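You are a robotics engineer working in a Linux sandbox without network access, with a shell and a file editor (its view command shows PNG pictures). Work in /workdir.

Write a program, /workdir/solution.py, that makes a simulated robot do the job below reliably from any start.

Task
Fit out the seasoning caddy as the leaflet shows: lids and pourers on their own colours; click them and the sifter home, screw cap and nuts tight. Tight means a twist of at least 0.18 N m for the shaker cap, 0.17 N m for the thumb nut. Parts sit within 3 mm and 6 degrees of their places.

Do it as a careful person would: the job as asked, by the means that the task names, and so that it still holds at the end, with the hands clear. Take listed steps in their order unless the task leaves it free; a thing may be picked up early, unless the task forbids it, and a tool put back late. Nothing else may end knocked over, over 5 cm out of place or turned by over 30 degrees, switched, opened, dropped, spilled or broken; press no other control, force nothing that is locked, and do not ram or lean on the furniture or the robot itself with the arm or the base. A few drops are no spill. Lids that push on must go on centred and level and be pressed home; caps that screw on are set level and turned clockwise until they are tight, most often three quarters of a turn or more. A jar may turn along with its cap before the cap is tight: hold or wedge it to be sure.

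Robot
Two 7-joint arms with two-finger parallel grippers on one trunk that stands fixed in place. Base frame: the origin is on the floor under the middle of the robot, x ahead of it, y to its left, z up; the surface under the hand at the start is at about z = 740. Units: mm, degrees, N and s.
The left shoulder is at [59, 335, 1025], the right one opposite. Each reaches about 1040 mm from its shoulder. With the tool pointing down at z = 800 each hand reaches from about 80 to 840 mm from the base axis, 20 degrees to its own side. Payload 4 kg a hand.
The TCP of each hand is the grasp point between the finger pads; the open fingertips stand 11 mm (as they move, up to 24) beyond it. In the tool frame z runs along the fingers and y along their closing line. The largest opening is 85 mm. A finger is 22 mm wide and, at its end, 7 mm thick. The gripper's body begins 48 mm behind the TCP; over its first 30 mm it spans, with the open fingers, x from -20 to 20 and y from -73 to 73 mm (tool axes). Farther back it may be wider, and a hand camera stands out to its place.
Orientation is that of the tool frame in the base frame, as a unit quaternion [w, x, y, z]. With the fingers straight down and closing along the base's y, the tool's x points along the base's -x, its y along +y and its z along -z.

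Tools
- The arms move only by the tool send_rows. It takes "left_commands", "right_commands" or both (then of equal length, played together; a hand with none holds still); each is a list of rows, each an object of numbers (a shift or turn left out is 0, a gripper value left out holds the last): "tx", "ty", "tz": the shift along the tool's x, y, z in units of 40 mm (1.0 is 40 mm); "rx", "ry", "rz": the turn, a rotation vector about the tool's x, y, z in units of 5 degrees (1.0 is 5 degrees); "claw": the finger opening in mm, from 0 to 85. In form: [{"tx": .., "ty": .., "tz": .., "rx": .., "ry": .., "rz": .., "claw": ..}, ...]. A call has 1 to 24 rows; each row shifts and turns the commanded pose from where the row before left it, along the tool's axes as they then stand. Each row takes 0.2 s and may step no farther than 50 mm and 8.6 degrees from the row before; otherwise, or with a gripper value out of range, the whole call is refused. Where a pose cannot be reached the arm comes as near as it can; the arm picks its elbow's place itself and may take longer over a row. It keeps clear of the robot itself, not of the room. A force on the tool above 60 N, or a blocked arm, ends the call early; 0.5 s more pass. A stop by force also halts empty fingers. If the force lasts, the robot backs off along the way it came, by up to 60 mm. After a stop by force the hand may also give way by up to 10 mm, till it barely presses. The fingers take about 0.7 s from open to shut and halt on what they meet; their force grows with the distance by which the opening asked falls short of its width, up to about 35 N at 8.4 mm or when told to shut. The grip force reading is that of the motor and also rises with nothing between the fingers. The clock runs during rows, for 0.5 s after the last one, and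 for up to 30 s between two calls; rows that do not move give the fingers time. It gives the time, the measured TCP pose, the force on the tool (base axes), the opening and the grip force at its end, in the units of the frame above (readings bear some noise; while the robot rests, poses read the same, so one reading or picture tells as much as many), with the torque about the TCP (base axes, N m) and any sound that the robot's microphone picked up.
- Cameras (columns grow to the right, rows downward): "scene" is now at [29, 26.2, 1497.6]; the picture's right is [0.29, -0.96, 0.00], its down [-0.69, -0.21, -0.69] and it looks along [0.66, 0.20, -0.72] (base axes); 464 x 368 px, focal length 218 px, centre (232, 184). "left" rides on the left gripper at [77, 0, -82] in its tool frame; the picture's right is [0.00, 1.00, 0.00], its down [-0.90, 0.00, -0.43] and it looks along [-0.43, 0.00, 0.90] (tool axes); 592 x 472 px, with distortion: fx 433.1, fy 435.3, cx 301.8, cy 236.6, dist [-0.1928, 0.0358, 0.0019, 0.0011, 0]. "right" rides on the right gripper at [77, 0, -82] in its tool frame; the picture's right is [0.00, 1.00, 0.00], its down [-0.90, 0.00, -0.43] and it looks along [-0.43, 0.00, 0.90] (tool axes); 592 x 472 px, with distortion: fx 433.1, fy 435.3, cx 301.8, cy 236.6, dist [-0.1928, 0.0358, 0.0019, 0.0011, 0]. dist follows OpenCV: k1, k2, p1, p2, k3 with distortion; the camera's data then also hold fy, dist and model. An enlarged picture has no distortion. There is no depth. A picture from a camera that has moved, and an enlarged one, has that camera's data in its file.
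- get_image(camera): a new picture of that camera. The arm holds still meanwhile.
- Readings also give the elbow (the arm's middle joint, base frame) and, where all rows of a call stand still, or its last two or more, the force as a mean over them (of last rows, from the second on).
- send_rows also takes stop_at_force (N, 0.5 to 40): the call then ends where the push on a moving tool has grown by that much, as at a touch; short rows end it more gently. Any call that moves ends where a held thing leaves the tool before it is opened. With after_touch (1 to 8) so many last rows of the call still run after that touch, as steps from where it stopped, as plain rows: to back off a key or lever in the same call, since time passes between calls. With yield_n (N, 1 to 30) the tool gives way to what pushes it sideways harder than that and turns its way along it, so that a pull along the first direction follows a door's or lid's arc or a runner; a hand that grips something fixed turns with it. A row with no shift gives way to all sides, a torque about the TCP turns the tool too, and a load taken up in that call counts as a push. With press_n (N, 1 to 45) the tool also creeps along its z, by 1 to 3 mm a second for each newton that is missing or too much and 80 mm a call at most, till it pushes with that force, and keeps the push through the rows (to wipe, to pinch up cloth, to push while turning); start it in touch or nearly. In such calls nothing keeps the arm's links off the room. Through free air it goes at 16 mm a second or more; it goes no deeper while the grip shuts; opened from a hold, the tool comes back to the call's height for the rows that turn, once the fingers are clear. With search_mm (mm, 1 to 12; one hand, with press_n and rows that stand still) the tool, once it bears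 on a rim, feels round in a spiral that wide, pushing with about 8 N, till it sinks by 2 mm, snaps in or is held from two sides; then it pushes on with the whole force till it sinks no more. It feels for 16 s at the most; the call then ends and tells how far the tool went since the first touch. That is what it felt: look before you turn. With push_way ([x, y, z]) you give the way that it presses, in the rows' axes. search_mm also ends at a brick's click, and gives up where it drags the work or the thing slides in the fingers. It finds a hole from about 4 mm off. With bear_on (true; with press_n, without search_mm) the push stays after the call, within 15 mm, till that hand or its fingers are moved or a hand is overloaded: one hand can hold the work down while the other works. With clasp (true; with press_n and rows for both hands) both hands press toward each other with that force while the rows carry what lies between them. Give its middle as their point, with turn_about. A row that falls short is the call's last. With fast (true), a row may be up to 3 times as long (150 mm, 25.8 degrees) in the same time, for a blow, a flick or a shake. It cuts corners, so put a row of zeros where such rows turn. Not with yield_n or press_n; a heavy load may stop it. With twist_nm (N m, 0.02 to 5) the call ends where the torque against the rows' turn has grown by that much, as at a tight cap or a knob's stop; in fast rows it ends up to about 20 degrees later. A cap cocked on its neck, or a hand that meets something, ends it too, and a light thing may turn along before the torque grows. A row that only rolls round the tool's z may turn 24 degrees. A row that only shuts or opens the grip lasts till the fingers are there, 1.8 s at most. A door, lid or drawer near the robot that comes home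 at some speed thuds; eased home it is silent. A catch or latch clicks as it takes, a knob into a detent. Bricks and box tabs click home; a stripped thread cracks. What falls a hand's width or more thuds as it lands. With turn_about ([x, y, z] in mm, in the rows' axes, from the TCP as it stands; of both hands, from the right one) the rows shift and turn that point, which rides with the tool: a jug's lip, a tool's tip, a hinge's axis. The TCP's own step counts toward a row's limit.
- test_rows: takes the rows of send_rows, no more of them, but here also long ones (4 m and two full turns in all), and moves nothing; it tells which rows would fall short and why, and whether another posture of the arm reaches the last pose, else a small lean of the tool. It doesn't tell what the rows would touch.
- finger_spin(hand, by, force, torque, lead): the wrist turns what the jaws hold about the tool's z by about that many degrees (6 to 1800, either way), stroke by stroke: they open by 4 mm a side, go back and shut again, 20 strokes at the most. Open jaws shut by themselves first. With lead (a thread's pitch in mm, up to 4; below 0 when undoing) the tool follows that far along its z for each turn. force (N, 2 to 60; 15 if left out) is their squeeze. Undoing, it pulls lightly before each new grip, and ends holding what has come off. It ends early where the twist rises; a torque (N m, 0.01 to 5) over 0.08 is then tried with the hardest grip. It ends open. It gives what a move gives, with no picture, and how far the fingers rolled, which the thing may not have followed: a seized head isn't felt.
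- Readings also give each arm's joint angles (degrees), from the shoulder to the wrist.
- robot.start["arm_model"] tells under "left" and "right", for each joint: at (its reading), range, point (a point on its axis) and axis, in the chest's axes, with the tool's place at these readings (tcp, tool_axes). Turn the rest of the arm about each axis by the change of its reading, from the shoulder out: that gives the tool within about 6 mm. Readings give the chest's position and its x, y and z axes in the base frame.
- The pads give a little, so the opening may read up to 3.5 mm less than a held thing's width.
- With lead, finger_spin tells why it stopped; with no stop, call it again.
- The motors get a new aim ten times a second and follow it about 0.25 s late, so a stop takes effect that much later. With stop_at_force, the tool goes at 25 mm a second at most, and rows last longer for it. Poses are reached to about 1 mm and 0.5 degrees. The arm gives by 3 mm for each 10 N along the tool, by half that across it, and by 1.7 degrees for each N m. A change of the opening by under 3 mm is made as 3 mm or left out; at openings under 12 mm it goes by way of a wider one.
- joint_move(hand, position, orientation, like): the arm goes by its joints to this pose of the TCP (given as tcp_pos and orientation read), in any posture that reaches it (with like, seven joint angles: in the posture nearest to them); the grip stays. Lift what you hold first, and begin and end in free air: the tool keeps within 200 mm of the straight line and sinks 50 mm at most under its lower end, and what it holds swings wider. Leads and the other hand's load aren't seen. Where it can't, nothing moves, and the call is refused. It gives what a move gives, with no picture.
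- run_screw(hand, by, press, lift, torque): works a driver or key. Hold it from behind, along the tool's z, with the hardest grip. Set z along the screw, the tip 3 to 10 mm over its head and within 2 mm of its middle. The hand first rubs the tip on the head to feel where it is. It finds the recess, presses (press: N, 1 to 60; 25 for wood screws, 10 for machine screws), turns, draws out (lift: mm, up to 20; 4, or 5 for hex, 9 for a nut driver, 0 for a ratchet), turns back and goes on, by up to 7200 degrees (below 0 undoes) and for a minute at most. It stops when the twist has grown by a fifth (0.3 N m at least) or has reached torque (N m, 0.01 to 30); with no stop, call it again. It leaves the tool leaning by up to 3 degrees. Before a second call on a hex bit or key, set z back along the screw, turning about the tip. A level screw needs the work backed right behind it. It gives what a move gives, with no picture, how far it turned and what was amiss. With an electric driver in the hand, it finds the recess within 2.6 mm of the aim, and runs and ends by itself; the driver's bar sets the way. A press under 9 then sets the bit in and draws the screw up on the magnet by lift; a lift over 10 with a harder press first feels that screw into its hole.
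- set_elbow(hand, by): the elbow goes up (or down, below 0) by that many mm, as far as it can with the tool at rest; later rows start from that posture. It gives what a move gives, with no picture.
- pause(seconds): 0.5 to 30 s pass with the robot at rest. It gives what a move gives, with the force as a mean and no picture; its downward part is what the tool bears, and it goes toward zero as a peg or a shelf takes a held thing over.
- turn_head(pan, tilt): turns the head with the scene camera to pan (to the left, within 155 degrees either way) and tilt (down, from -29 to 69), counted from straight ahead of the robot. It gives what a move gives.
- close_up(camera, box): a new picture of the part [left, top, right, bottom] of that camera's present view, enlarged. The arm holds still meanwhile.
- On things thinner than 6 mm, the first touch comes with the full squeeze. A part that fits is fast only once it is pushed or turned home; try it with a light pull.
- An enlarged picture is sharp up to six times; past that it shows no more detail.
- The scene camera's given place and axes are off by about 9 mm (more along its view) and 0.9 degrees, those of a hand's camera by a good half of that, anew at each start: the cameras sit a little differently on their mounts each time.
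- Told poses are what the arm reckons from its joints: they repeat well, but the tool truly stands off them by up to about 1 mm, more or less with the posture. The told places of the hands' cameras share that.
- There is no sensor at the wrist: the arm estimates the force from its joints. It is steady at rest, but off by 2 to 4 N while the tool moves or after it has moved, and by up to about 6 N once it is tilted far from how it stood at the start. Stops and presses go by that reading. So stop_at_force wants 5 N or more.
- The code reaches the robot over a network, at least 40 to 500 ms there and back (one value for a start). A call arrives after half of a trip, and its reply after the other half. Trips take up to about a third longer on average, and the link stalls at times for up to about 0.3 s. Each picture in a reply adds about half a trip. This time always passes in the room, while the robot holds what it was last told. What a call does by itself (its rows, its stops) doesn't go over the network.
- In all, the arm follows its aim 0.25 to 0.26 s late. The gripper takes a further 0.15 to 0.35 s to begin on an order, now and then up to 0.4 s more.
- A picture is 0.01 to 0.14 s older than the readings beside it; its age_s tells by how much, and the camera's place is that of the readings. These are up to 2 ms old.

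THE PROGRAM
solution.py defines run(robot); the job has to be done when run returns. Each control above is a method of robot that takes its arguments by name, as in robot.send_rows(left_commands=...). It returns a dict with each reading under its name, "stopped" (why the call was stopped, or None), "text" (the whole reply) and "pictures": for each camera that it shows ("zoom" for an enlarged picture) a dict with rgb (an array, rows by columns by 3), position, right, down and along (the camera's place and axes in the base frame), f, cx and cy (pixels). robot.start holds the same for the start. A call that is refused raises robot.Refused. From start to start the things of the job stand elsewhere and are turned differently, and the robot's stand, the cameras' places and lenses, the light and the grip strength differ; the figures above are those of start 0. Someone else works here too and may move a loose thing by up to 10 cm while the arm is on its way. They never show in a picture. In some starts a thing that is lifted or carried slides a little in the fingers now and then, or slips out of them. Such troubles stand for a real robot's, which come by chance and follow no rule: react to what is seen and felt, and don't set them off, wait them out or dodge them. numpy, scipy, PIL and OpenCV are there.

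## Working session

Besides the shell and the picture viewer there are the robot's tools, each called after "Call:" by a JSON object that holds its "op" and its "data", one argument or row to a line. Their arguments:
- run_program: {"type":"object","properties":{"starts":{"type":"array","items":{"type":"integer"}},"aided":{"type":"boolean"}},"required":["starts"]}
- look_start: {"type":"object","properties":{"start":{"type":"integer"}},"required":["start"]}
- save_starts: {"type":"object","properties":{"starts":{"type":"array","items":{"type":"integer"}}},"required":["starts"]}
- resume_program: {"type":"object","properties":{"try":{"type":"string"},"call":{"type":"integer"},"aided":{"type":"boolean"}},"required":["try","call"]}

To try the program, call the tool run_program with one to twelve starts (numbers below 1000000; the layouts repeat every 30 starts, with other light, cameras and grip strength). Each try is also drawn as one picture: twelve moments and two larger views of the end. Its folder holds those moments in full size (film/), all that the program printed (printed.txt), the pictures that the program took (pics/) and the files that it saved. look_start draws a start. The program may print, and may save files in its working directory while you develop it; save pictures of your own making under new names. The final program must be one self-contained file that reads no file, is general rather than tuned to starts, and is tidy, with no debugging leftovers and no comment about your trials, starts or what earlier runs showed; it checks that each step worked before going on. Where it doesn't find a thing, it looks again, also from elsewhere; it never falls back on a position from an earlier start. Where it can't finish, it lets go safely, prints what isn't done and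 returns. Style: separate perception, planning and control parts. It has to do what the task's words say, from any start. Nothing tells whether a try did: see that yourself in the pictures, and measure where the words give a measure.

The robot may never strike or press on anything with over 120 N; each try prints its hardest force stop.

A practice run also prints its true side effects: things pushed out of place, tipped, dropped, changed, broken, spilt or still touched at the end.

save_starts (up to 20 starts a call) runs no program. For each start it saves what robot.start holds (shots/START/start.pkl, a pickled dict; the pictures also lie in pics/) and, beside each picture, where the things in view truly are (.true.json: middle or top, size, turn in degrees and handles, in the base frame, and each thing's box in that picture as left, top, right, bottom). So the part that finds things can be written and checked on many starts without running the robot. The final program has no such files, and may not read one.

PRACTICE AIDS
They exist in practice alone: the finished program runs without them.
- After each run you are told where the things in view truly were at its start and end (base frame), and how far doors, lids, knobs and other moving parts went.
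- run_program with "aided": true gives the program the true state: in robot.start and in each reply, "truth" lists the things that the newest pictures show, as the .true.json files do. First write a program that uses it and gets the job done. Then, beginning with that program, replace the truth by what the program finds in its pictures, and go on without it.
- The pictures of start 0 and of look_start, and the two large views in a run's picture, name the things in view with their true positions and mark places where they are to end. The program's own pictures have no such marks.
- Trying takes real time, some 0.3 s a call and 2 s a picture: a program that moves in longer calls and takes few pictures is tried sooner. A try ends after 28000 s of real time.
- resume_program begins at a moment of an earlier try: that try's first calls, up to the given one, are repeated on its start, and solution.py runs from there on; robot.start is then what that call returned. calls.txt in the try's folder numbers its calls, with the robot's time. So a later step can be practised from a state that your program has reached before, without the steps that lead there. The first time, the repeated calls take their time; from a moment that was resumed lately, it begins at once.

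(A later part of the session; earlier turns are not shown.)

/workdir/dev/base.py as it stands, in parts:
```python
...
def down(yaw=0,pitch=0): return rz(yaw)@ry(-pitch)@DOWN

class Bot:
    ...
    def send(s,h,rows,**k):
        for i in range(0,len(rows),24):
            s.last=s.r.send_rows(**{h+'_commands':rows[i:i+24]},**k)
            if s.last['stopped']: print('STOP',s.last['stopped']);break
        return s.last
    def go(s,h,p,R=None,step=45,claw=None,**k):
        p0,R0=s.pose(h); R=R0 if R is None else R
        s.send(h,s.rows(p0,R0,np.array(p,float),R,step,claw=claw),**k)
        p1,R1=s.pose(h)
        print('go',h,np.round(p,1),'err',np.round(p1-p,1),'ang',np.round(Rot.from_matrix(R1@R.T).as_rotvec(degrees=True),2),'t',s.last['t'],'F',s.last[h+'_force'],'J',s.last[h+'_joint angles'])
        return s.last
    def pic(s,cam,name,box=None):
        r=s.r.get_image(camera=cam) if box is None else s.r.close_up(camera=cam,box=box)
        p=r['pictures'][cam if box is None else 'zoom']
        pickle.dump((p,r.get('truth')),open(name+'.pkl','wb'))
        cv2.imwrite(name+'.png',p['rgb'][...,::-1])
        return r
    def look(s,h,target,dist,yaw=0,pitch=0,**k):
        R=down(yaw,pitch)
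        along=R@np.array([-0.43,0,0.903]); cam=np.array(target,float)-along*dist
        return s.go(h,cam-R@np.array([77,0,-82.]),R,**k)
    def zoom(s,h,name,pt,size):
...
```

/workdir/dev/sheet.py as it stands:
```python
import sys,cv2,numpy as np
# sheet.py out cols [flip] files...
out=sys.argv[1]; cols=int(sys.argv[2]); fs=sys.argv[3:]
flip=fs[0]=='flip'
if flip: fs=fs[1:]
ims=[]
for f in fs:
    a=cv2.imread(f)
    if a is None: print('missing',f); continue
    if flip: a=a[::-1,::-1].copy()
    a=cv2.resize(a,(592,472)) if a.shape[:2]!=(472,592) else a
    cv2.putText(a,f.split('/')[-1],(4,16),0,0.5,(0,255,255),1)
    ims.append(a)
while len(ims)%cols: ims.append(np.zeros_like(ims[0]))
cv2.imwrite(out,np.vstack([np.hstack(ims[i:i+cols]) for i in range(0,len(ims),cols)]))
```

View /workdir/tmp/a.png

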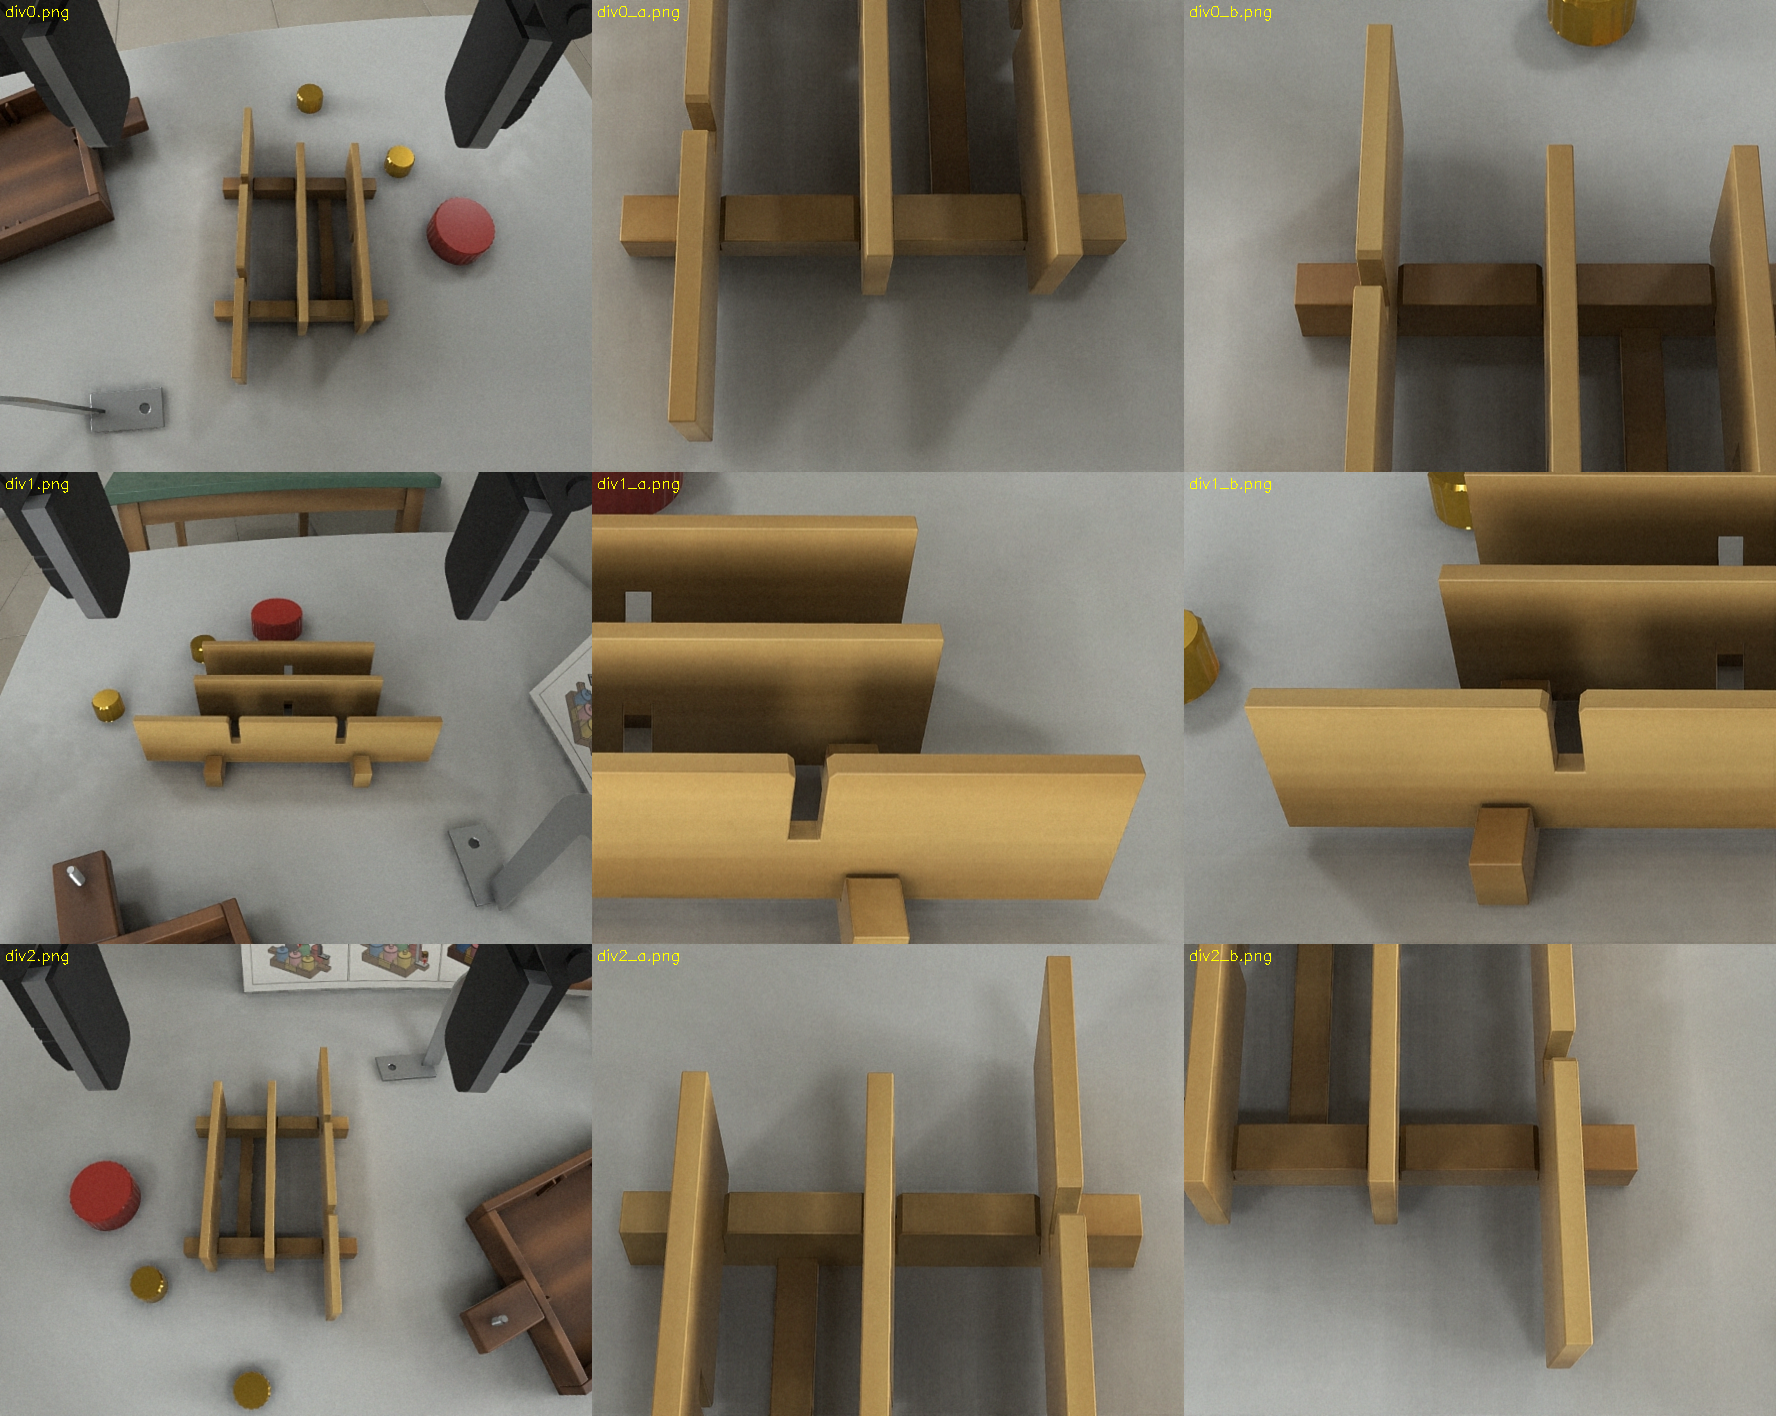

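View /workdir/tmp/b.png

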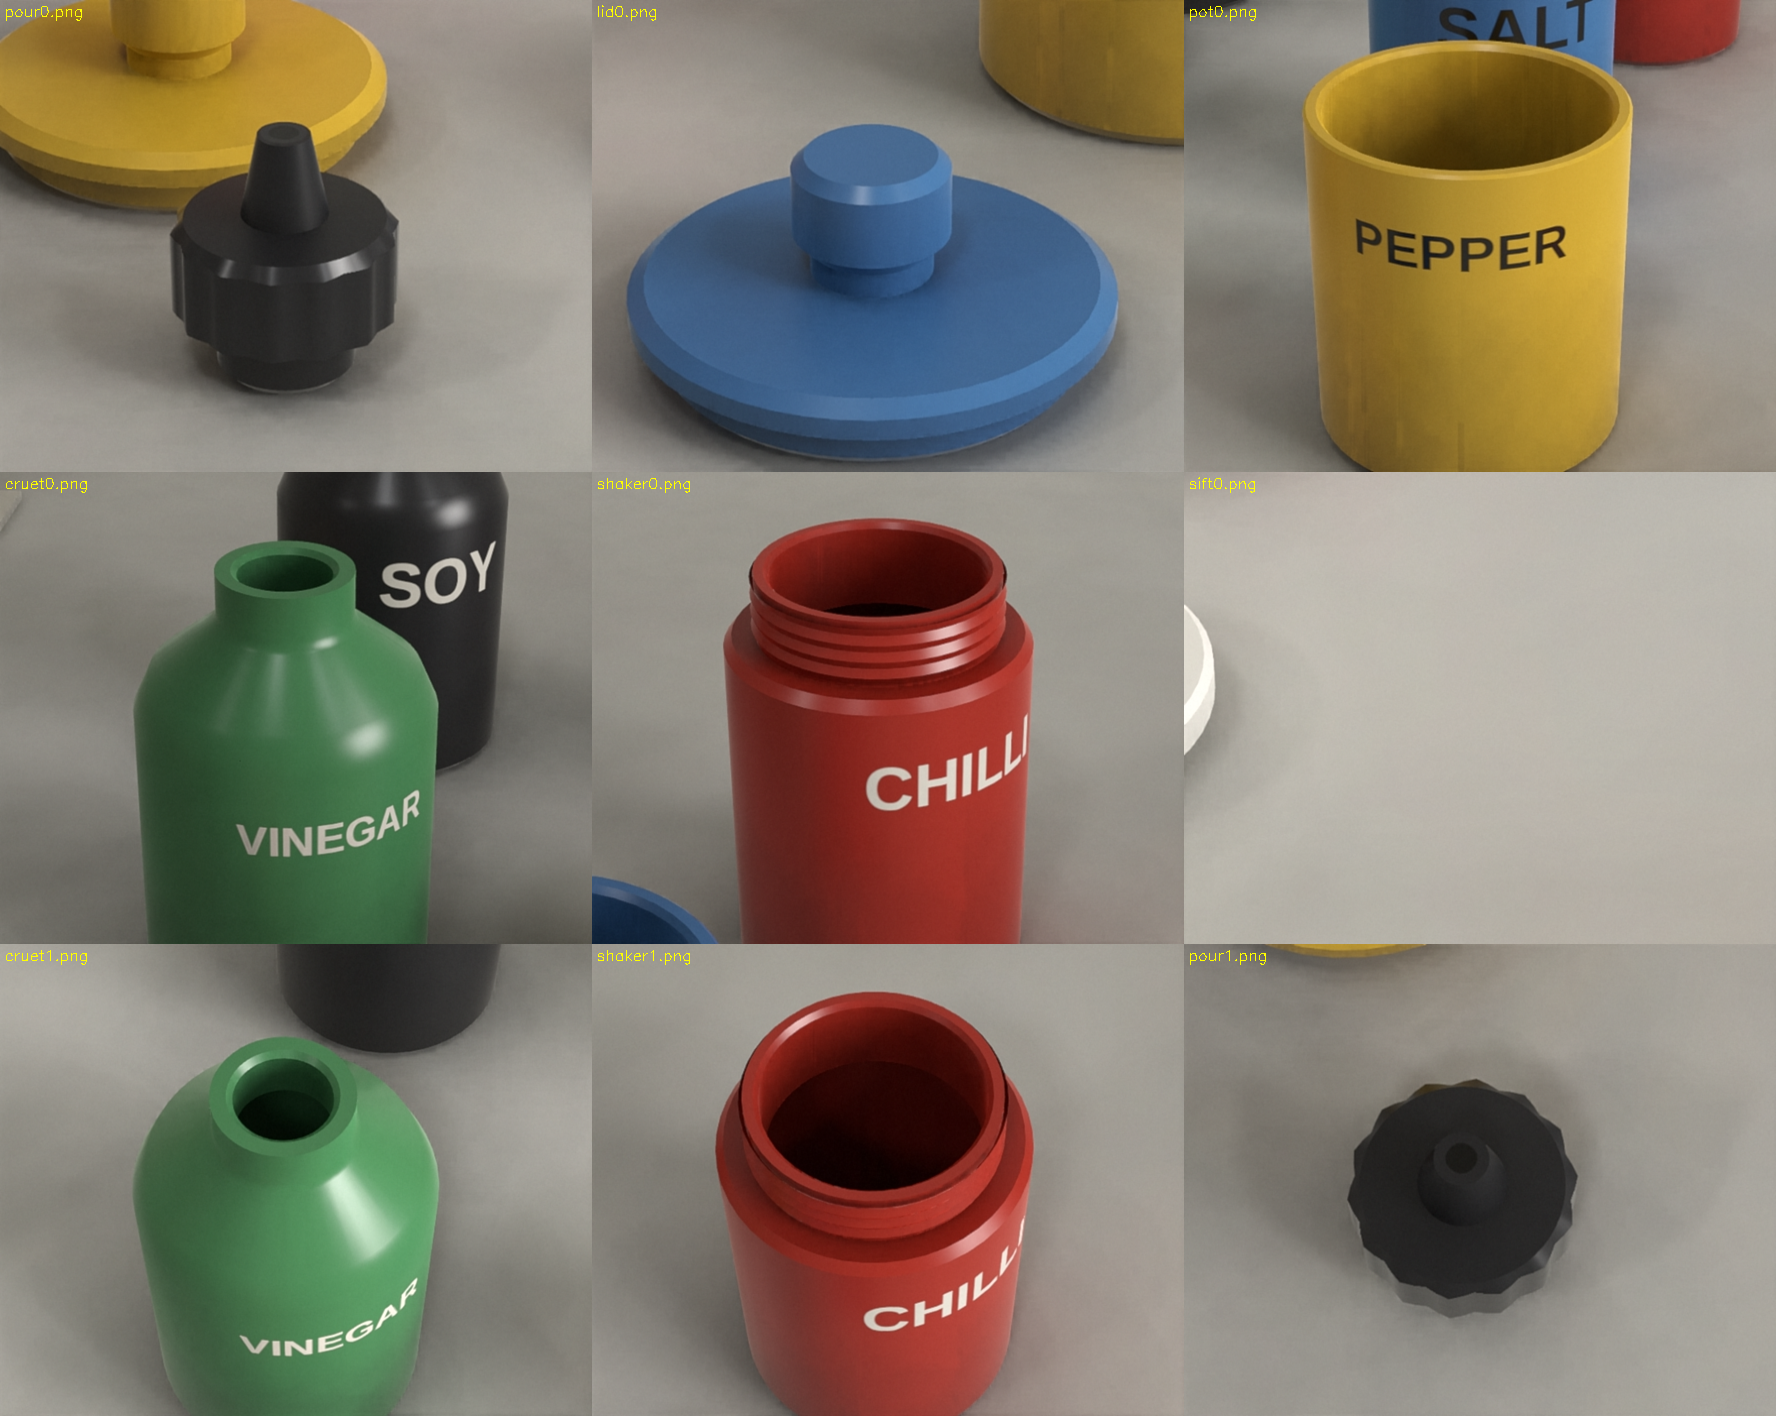

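```bash
cd /workdir; python3 - <<'E'
import json,glob
zs=set()
for s in range(20):
    for x in json.load(open(f'/workdir/shots/{s}/pics/000_scene.true.json'))['things']:
        zs.add((x['name'],tuple(x['size']),tuple(x['foot_top_z'])))
for z in sorted(zs): print(z)
E
cat > dev/e3.py <<'E'
def run(robot):
    b=Bot(robot)
    def cam(h):
        p=robot.get_image(camera=h)['pictures'][h]
        return np.round(p['position'],2),p['right'],p['along']
    def st(tag,h='left'):
        r=b.last; print(tag,r['t'],r[h+'_tcp_pos'],r[h+'_orientation'],r[h+'_force'],r[h+'_moment'],r[h+'_opening'],r[h+'_grip_force'])
    b.go('left',[570,210,900],down(90))
    st('a'); print(cam('left'))
    for i in range(3):
        b.last=robot.pause(seconds=0.5); st('pause')
    print(cam('left'))
    for i in range(2):
        b.send('left',[{}]); st('zero')
    for i in range(6):
        b.send('left',[{'tx':0.3/40}]); st('tx.3')
    for i in range(4):
        b.send('left',[{'tx':-1/40}]); st('tx-1')
    for i in range(4):
        b.send('left',[{'ty':0.5/40},{},{}]); st('ty.5')
    for i in range(4):
        b.send('left',[{'rz':0.2/5}]); st('rz.2')
    print(cam('left'))
    for i in range(4):
        b.send('left',[{'tz':10/40}]); st('tz10')
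    b.send('left',[{'tz':-10/40}]*4); st('up')
    for i in range(4):
        b.send('left',[{'rz':2}]*3); st('rz30')
    for i in range(4):
        b.send('left',[{'rz':-2}]*3); st('rz-30')
    for c in [60,30,28,27,12,6,0,85]:
        b.send('left',[{'claw':c}]); st('claw%d'%c)
    # gripper seen from the other hand
    b.go('left',[600,150,950],down(90))
    b.look('right',[600,150,1000],400,90,64.5)
    b.pic('right','g0')
    b.zoom('right','g0z',[600,150,1010],260)
    b.go('left',[600,150,950],down(180))
    for c in [85,60,28,0]:
        b.send('left',[{'claw':c}]); st('claw')
        b.zoom('right','g1_%d'%c,[600,150,1010],260)
    b.send('left',[{'claw':85}])
    b.go('right',[450,-330,1000],down(0))
    H=np.array([770,208,800.])
    b.look('left',H,420,0,25); b.pic('left','h0')
    b.zoom('left','h0a',H+[0,140,-50],100); b.zoom('left','h0b',H+[0,-140,-50],100); b.zoom('left','h0c',H+[0,90,50],120)
    b.look('left',[770,350,760],300,60,0); b.pic('left','h1'); b.zoom('left','h1a',H+[0,140,-50],100)
    b.look('left',[600,590,750],330,20,35); b.pic('left','c0')
    b.look('right',[510,-310,745],300,30,25); b.pic('right','s0')
    b.look('right',[510,-310,745],250,180,0); b.pic('right','s1')
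E
cat dev/base.py dev/e3.py > solution.py
```

```text
('caddy tray', (332.0, 158.0, 48.0), (740.0, 788.0))
('carrying handle', (326.0, 28.0, 123.0), (740.0, 863.0))
('chilli shaker', (54.0, 54.0, 80.0), (740.0, 820.0))
('long divider', (209.0, 6.0, 42.0), (746.0, 788.0))
('pepper pot', (56.0, 56.0, 64.0), (740.0, 804.0))
('pot lid', (56.0, 56.0, 26.0), (740.0, 765.0))
('pourer', (26.0, 26.0, 30.0), (740.0, 770.0))
('salt pot', (56.0, 56.0, 64.0), (740.0, 804.0))
('short divider', (139.0, 6.0, 42.0), (746.0, 788.0))
('soy cruet', (54.0, 54.0, 90.0), (740.0, 830.0))
('sugar pot', (56.0, 56.0, 64.0), (740.0, 804.0))
('vinegar cruet', (54.0, 54.0, 90.0), (740.0, 830.0))
```

Call:
{"op": "run_program", "data": {
  "starts": [0]
}}

```text
start 0: the program ran to its end; ended at 89 s after 77 calls; force stops 0; side effects: none; picture: runs/005_start0/film.png
truly, at the start (base frame, mm): caddy tray middle [569.0, 213.0, 764.0], turned -77.0 degrees; long divider middle [667.0, 448.0, 767.0], turned -10.0 degrees; short divider middle [674.0, 489.0, 767.0], turned -10.0 degrees; short divider middle [681.0, 530.0, 767.0], turned -10.0 degrees; salt pot middle [760.0, -166.0, 772.0], turned -76.0 degrees; sugar pot middle [672.0, -22.0, 772.0], turned -107.0 degrees; pepper pot middle [667.0, -162.0, 772.0], turned -92.0 degrees; soy cruet middle [894.0, -70.0, 785.0], turned -65.0 degrees; vinegar cruet middle [792.0, -46.0, 785.0], turned -69.0 degrees; chilli shaker middle [855.0, -211.0, 780.0], turned -56.0 degrees; carrying handle middle [770.0, 208.0, 801.0], turned -92.0 degrees; pot lid middle [589.0, -120.0, 753.0], turned -82.0 degrees; pot lid middle [609.0, -255.0, 753.0], turned -69.0 degrees; pot lid middle [590.0, -25.0, 753.0], turned -85.0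 degrees; pourer middle [529.0, -40.0, 755.0], turned -84.0 degrees; pourer middle [455.0, -93.0, 755.0], turned -104.0 degrees
truly, at the end (base frame, mm): caddy tray middle [569.0, 213.0, 764.0], turned -77.0 degrees; long divider middle [667.0, 448.0, 767.0], turned -10.0 degrees; short divider middle [674.0, 489.0, 767.0], turned -10.0 degrees; short divider middle [681.0, 530.0, 767.0], turned -10.0 degrees; salt pot middle [760.0, -166.0, 772.0], turned -76.0 degrees; sugar pot middle [672.0, -22.0, 772.0], turned -107.0 degrees; pepper pot middle [667.0, -162.0, 772.0], turned -92.0 degrees; soy cruet middle [894.0, -70.0, 785.0], turned -65.0 degrees; vinegar cruet middle [792.0, -46.0, 785.0], turned -69.0 degrees; chilli shaker middle [855.0, -211.0, 780.0], turned -56.0 degrees; carrying handle middle [770.0, 208.0, 801.0], turned -92.0 degrees; pot lid middle [589.0, -120.0, 753.0], turned -82.0 degrees; pot lid middle [609.0, -255.0, 753.0], turned -69.0 degrees; pot lid middle [590.0, -25.0, 753.0], turned -85.0 degrees; pourer middle [529.0, -40.0, 755.0], turned -84.0 degrees; pourer middle [455.0, -93.0, 755.0], turned -104.0 degrees
0.001] [-1.4, 0.6, 2.5] [-0.08, -0.18, -0.07] 30.4 0.0
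claw28 46.3 [568.7, 212.5, 900.9] [0.001, -0.703, 0.711, -0.001] [-1.4, 0.5, 2.4] [-0.08, -0.18, -0.06] 27.2 0.0
claw27 47.2 [568.7, 212.5, 900.9] [0.001, -0.703, 0.711, -0.001] [-1.4, 0.5, 2.5] [-0.07, -0.18, -0.06] 27.2 0.0
claw12 48.5 [568.7, 212.4, 900.9] [0.001, -0.703, 0.711, -0.001] [-1.4, 0.5, 2.4] [-0.08, -0.18, -0.06] 12.3 0.0
claw6 49.8 [568.7, 212.5, 900.9] [0.001, -0.703, 0.711, -0.001] [-1.3, 0.5, 2.4] [-0.07, -0.17, -0.06] 6.8 0.0
claw0 51.2 [568.7, 212.5, 900.9] [0.001, -0.703, 0.711, -0.001] [-1.3, 0.6, 2.4] [-0.07, -0.18, -0.07] 0.0 28.3
claw85 53.1 [568.7, 212.4, 900.9] [0.001, -0.703, 0.711, -0.001] [-1.4, 0.6, 2.4] [-0.09, -0.18, -0.06] 85.2 0.0
go left [600 150 950] err [-0.6  0.  -0.5] ang [0.41 0.08 0.  ] t 54.2 F [0.1, 1.3, 1.9] J [10.6, 40.8, -15.8, 66.4, 11.0, 74.3, 64.3]
go right [ 600.  -142.9 1034.5] err [-21.8 -60.5 -10.5] ang [-15.08  15.86 -24.36] t 57.4 F [-2.8, -0.1, 2.3] J [-22.2, 101.8, -159.4, 92.6, 92.3, 112.4, 175.4]
go left [600 150 950] err [ 0.9 -0.5  0.8] ang [-0.46  0.11  0.  ] t 61.1 F [-0.2, 2.0, 2.3] J [20.5, 39.5, 4.8, 66.9, -3.7, 73.7, -15.8]
claw 62.0 [600.5, 149.2, 950.5] [0.003, 1.0, 0.0, -0.001] [-0.5, 1.2, 2.3] [-0.26, -0.02, 0.01] 85.2 0.1
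claw 63.7 [600.5, 149.2, 950.5] [0.003, 1.0, 0.0, -0.001] [-0.5, 1.1, 2.3] [-0.26, -0.02, 0.01] 60.5 0.0
claw 65.5 [600.5, 149.3, 950.5] [0.003, 1.0, 0.0, -0.001] [-0.5, 1.2, 2.3] [-0.27, -0.02, 0.01] 28.3 0.0
claw 67.1 [600.5, 149.2, 950.5] [0.003, 1.0, 0.0, -0.001] [-0.4, 1.2, 2.3] [-0.26, -0.01, 0.0] 0.0 25.7
go right [ 450 -330 1000] err [-0.4  0.1  0. ] ang [ 0.23 -0.23  0.  ] t 71.7 F [0.1, 1.4, 0.9] J [-45.8, 60.5, -109.1, 98.0, 57.4, 102.1, 119.1]
go left [ 550.5  208.  1025.6] err [ 0.2 -0.1  0.2] ang [0.17 0.18 0.27] t 77.2 F [-2.3, 1.8, 0.2] J [67.3, 20.3, 65.5, 102.5, -21.5, 45.1, -175.5]
go left [744.  305.  948.9] err [-91.9 -46.8  36.2] ang [  6.41 -10.63 -28.02] t 80.6 F [-1.3, -0.6, 1.8] J [40.6, 76.5, 121.8, 73.6, -89.4, 112.3, -175.5]
go left [433.6 529.4 889.7] err [ 1.2  1.  -0.2] ang [-0.02 -0.11 -0.32] t 83.8 F [0.3, 0.3, 1.8] J [20.5, 68.0, 109.6, 140.6, -95.5, 93.1, -76.5]
go right [ 400.  -373.5  894.2] err [-0.4 -0.4  0.4] ang [-0.02 -0.09 -0.35] t 85.9 F [-0.7, 0.6, 0.6] J [-68.8, 83.3, -121.7, 134.8, 78.6, 87.9, 139.7]
go right [ 540.5 -310.   888.8] err [-107.   -47.3    3.8] ang [  24.5     6.67 -111.32] t 88.2 F [-0.6, 0.4, 0.5] J [-48.5, 101.1, -139.4, 123.6, 80.7, 117.4, 175.2]
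```

```bash
cd /workdir; R=$(ls -d runs/*|tail -1); echo $R; cat $R/printed.txt; python3 dev/sheet.py tmp/a.png 3 flip $R/g0.png $R/g0z.png $R/g1_{85,60,28,0}.png;  python3 dev/sheet.py tmp/b.png 3 flip $R/h0{,a,b,c}.png $R/h1{,a}.png $R/{c0,s0,s1}.png
```

```text
runs/005_start0
go left [570 210 900] err [0.5 0.  0.1] ang [0.16 0.32 0.16] t 3.0 F [-1.4, 0.8, 0.4] J [6.1, 37.5, -12.0, 82.0, 8.4, 61.8, 70.2]
a 3.0 [570.5, 210.0, 900.1] [0.001, 0.708, -0.706, -0.003] [-1.4, 0.8, 0.4] [-0.26, -0.01, 0.02] 85.2 0.0
(array([569.5, 133.2, 982.6]), array([-1.0e+00,  4.0e-04,  5.1e-03]), array([-0.0044,  0.4345, -0.9007]))
pause 4.5 [570.4, 210.2, 900.9] [0.0, -0.706, 0.708, 0.002] [-0.5, 1.4, 1.2] [-0.34, 0.08, -0.05] 85.2 0.1
pause 5.7 [570.4, 210.2, 900.8] [0.0, -0.706, 0.708, 0.002] [-0.5, 1.4, 1.1] [-0.35, 0.09, -0.05] 85.2 0.0
pause 6.8 [570.4, 210.2, 900.8] [0.0, -0.706, 0.708, 0.002] [-0.5, 1.3, 1.2] [-0.34, 0.08, -0.05] 85.2 0.0
(array([569.3, 133.4, 982.7]), array([-1.    ,  0.0015,  0.0046]), array([-0.0034,  0.4344, -0.9008]))
zero 8.0 [570.4, 210.2, 900.8] [0.0, -0.706, 0.708, 0.002] [-0.5, 1.4, 1.2] [-0.34, 0.09, -0.05] 85.2 0.0
zero 8.9 [570.4, 210.2, 900.8] [0.0, -0.706, 0.708, 0.002] [-0.4, 1.3, 1.1] [-0.33, 0.1, -0.05] 85.2 0.1
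tx.3 9.8 [570.4, 210.2, 900.8] [0.0, -0.706, 0.708, 0.002] [-0.4, 1.4, 1.1] [-0.34, 0.1, -0.04] 85.2 0.0
tx.3 10.7 [570.8, 209.2, 901.0] [0.0, -0.706, 0.708, 0.002] [1.1, 1.2, 1.1] [-0.29, 0.34, -0.08] 85.2 0.0
tx.3 11.5 [570.8, 209.2, 900.8] [0.0, -0.706, 0.708, 0.002] [1.2, 1.3, 1.1] [-0.29, 0.33, -0.09] 85.2 0.1
tx.3 12.4 [570.8, 209.2, 900.9] [0.0, -0.706, 0.708, 0.002] [1.2, 1.3, 1.1] [-0.29, 0.34, -0.09] 85.2 0.1
tx.3 13.3 [570.0, 208.2, 900.8] [0.0, -0.706, 0.708, 0.002] [0.0, 2.7, 1.1] [-0.52, 0.13, -0.11] 85.2 0.1
tx.3 14.2 [570.5, 208.9, 900.9] [0.0, -0.706, 0.708, 0.002] [-1.2, 2.5, 1.2] [-0.49, -0.06, -0.1] 85.2 0.1
tx-1 15.1 [570.4, 208.9, 900.9] [0.0, -0.706, 0.708, 0.002] [-1.1, 2.5, 1.3] [-0.48, -0.07, -0.09] 85.2 0.0
tx-1 15.9 [570.0, 210.1, 900.9] [0.0, -0.706, 0.708, 0.002] [-2.5, 2.0, 0.2] [-0.34, -0.32, -0.11] 85.2 0.0
tx-1 16.8 [570.5, 211.4, 901.1] [0.0, -0.706, 0.708, 0.002] [-2.0, 0.6, 0.1] [-0.21, -0.28, -0.04] 85.2 0.1
tx-1 17.7 [570.4, 212.5, 900.5] [0.0, -0.706, 0.708, 0.002] [-0.3, 0.7, 0.8] [-0.21, -0.09, -0.02] 85.2 0.0
ty.5 19.0 [570.4, 212.4, 900.6] [0.0, -0.706, 0.708, 0.002] [-0.3, 0.7, 0.7] [-0.2, -0.1, -0.01] 85.2 0.1
ty.5 20.2 [569.3, 211.9, 900.9] [0.0, -0.706, 0.708, 0.002] [0.2, 1.8, 0.9] [-0.34, 0.02, -0.02] 85.2 0.0
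ty.5 21.5 [569.3, 211.9, 900.8] [0.0, -0.706, 0.708, 0.002] [0.1, 1.8, 0.9] [-0.34, 0.02, -0.03] 85.2 0.1
ty.5 22.8 [568.3, 211.8, 900.8] [0.0, -0.706, 0.708, 0.002] [0.2, 0.9, 1.6] [-0.24, 0.09, -0.02] 85.2 0.0
rz.2 23.7 [568.3, 211.8, 900.7] [0.0, -0.706, 0.708, 0.002] [0.2, 0.9, 1.6] [-0.24, 0.08, -0.02] 85.2 0.1
rz.2 24.6 [568.3, 211.8, 900.7] [0.0, -0.706, 0.708, 0.002] [0.2, 0.9, 1.6] [-0.24, 0.08, -0.01] 85.2 0.1
rz.2 25.4 [568.1, 212.2, 900.7] [0.0, -0.703, 0.711, 0.002] [0.8, 0.9, 0.7] [-0.19, 0.18, 0.01] 85.2 0.0
rz.2 26.3 [568.1, 212.2, 900.5] [0.0, -0.703, 0.711, 0.002] [0.9, 0.9, 0.7] [-0.18, 0.19, 0.02] 85.2 0.0
(array([566.3, 135.3, 982.2]), array([-0.9999,  0.0107,  0.0047]), array([ 4.000e-04,  4.341e-01, -9.009e-01]))
tz10 27.5 [568.1, 211.9, 890.8] [0.0, -0.703, 0.711, 0.002] [-0.1, 1.1, 2.5] [-0.22, 0.15, 0.03] 85.2 0.0
tz10 28.3 [567.8, 211.8, 880.7] [-0.001, -0.703, 0.711, 0.003] [-0.1, 1.0, 1.9] [-0.18, 0.0, -0.01] 85.2 0.0
tz10 29.2 [568.1, 211.9, 870.2] [0.0, -0.703, 0.711, 0.002] [0.2, 2.1, 1.5] [-0.33, 0.03, 0.09] 85.2 0.1
tz10 30.1 [568.1, 212.0, 860.4] [0.0, -0.703, 0.711, 0.002] [2.4, 1.1, 0.8] [-0.26, 0.39, 0.1] 85.2 0.0
up 31.6 [568.1, 212.5, 901.0] [0.0, -0.703, 0.711, 0.002] [-1.3, 1.7, 0.8] [-0.4, -0.26, -0.12] 85.2 0.1
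rz30 32.9 [568.0, 211.8, 900.4] [0.001, -0.492, 0.87, 0.002] [0.9, -0.1, 0.7] [-0.03, 0.23, -0.05] 85.2 0.1
rz30 34.2 [567.8, 212.4, 900.2] [-0.002, -0.251, 0.968, 0.0] [-0.3, 1.4, 2.0] [-0.33, 0.17, 0.02] 85.2 0.1
rz30 35.5 [567.9, 212.2, 900.7] [-0.001, 0.01, 1.0, 0.0] [0.0, -0.2, -1.1] [-0.03, 0.02, 0.06] 85.2 0.1
rz30 36.7 [567.6, 212.4, 900.7] [-0.001, 0.268, 0.963, -0.001] [-0.1, 2.0, 1.7] [-0.36, 0.13, 0.0] 85.2 0.1
rz-30 38.0 [568.3, 211.4, 901.2] [-0.001, 0.003, 1.0, 0.0] [0.5, 0.4, 0.1] [-0.16, 0.06, 0.01] 85.2 0.1
rz-30 39.4 [568.4, 211.8, 901.2] [-0.001, -0.253, 0.968, 0.001] [0.9, 0.6, 1.7] [-0.2, 0.07, 0.16] 85.2 0.1
rz-30 40.8 [567.9, 211.9, 900.6] [-0.003, -0.495, 0.869, 0.001] [0.5, 0.2, -1.1] [0.02, 0.1, 0.13] 85.2 0.0
rz-30 42.2 [568.7, 212.2, 900.8] [0.001, -0.702, 0.712, -0.001] [-0.6, 0.4, 2.0] [-0.05, -0.06, -0.08] 85.2 0.0
claw60 43.5 [568.7, 212.4, 900.9] [0.001, -0.703, 0.711, -0.001] [-1.4, 0.5, 2.5] [-0.09, -0.18, -0.07] 60.5 0.0
claw30 44.9 [568.7, 212.5, 900.9] [0.001, -0.703, 0.711, -0.001] [-1.4, 0.6, 2.5] [-0.08, -0.18, -0.07] 30.4 0.0
claw28 46.3 [568.7, 212.5, 900.9] [0.001, -0.703, 0.711, -0.001] [-1.4, 0.5, 2.4] [-0.08, -0.18, -0.06] 27.2 0.0
claw27 47.2 [568.7, 212.5, 900.9] [0.001, -0.703, 0.711, -0.001] [-1.4, 0.5, 2.5] [-0.07, -0.18, -0.06] 27.2 0.0
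claw12 48.5 [568.7, 212.4, 900.9] [0.001, -0.703, 0.711, -0.001] [-1.4, 0.5, 2.4] [-0.08, -0.18, -0.06] 12.3 0.0
claw6 49.8 [568.7, 212.5, 900.9] [0.001, -0.703, 0.711, -0.001] [-1.3, 0.5, 2.4] [-0.07, -0.17, -0.06] 6.8 0.0
claw0 51.2 [568.7, 212.5, 900.9] [0.001, -0.703, 0.711, -0.001] [-1.3, 0.6, 2.4] [-0.07, -0.18, -0.07] 0.0 28.3
claw85 53.1 [568.7, 212.4, 900.9] [0.001, -0.703, 0.711, -0.001] [-1.4, 0.6, 2.4] [-0.09, -0.18, -0.06] 85.2 0.0
go left [600 150 950] err [-0.6  0.  -0.5] ang [0.41 0.08 0.  ] t 54.2 F [0.1, 1.3, 1.9] J [10.6, 40.8, -15.8, 66.4, 11.0, 74.3, 64.3]
go right [ 600.  -142.9 1034.5] err [-21.8 -60.5 -10.5] ang [-15.08  15.86 -24.36] t 57.4 F [-2.8, -0.1, 2.3] J [-22.2, 101.8, -159.4, 92.6, 92.3, 112.4, 175.4]
go left [600 150 950] err [ 0.9 -0.5  0.8] ang [-0.46  0.11  0.  ] t 61.1 F [-0.2, 2.0, 2.3] J [20.5, 39.5, 4.8, 66.9, -3.7, 73.7, -15.8]
claw 62.0 [600.5, 149.2, 950.5] [0.003, 1.0, 0.0, -0.001] [-0.5, 1.2, 2.3] [-0.26, -0.02, 0.01] 85.2 0.1
claw 63.7 [600.5, 149.2, 950.5] [0.003, 1.0, 0.0, -0.001] [-0.5, 1.1, 2.3] [-0.26, -0.02, 0.01] 60.5 0.0
claw 65.5 [600.5, 149.3, 950.5] [0.003, 1.0, 0.0, -0.001] [-0.5, 1.2, 2.3] [-0.27, -0.02, 0.01] 28.3 0.0
claw 67.1 [600.5, 149.2, 950.5] [0.003, 1.0, 0.0, -0.001] [-0.4, 1.2, 2.3] [-0.26, -0.01, 0.0] 0.0 25.7
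go right [ 450 -330 1000] err [-0.4  0.1  0. ] ang [ 0.23 -0.23  0.  ] t 71.7 F [0.1, 1.4, 0.9] J [-45.8, 60.5, -109.1, 98.0, 57.4, 102.1, 119.1]
go left [ 550.5  208.  1025.6] err [ 0.2 -0.1  0.2] ang [0.17 0.18 0.27] t 77.2 F [-2.3, 1.8, 0.2] J [67.3, 20.3, 65.5, 102.5, -21.5, 45.1, -175.5]
go left [744.  305.  948.9] err [-91.9 -46.8  36.2] ang [  6.41 -10.63 -28.02] t 80.6 F [-1.3, -0.6, 1.8] J [40.6, 76.5, 121.8, 73.6, -89.4, 112.3, -175.5]
go left [433.6 529.4 889.7] err [ 1.2  1.  -0.2] ang [-0.02 -0.11 -0.32] t 83.8 F [0.3, 0.3, 1.8] J [20.5, 68.0, 109.6, 140.6, -95.5, 93.1, -76.5]
go right [ 400.  -373.5  894.2] err [-0.4 -0.4  0.4] ang [-0.02 -0.09 -0.35] t 85.9 F [-0.7, 0.6, 0.6] J [-68.8, 83.3, -121.7, 134.8, 78.6, 87.9, 139.7]
go right [ 540.5 -310.   888.8] err [-107.   -47.3    3.8] ang [  24.5     6.67 -111.32] t 88.2 F [-0.6, 0.4, 0.5] J [-48.5, 101.1, -139.4, 123.6, 80.7, 117.4, 175.2]
```

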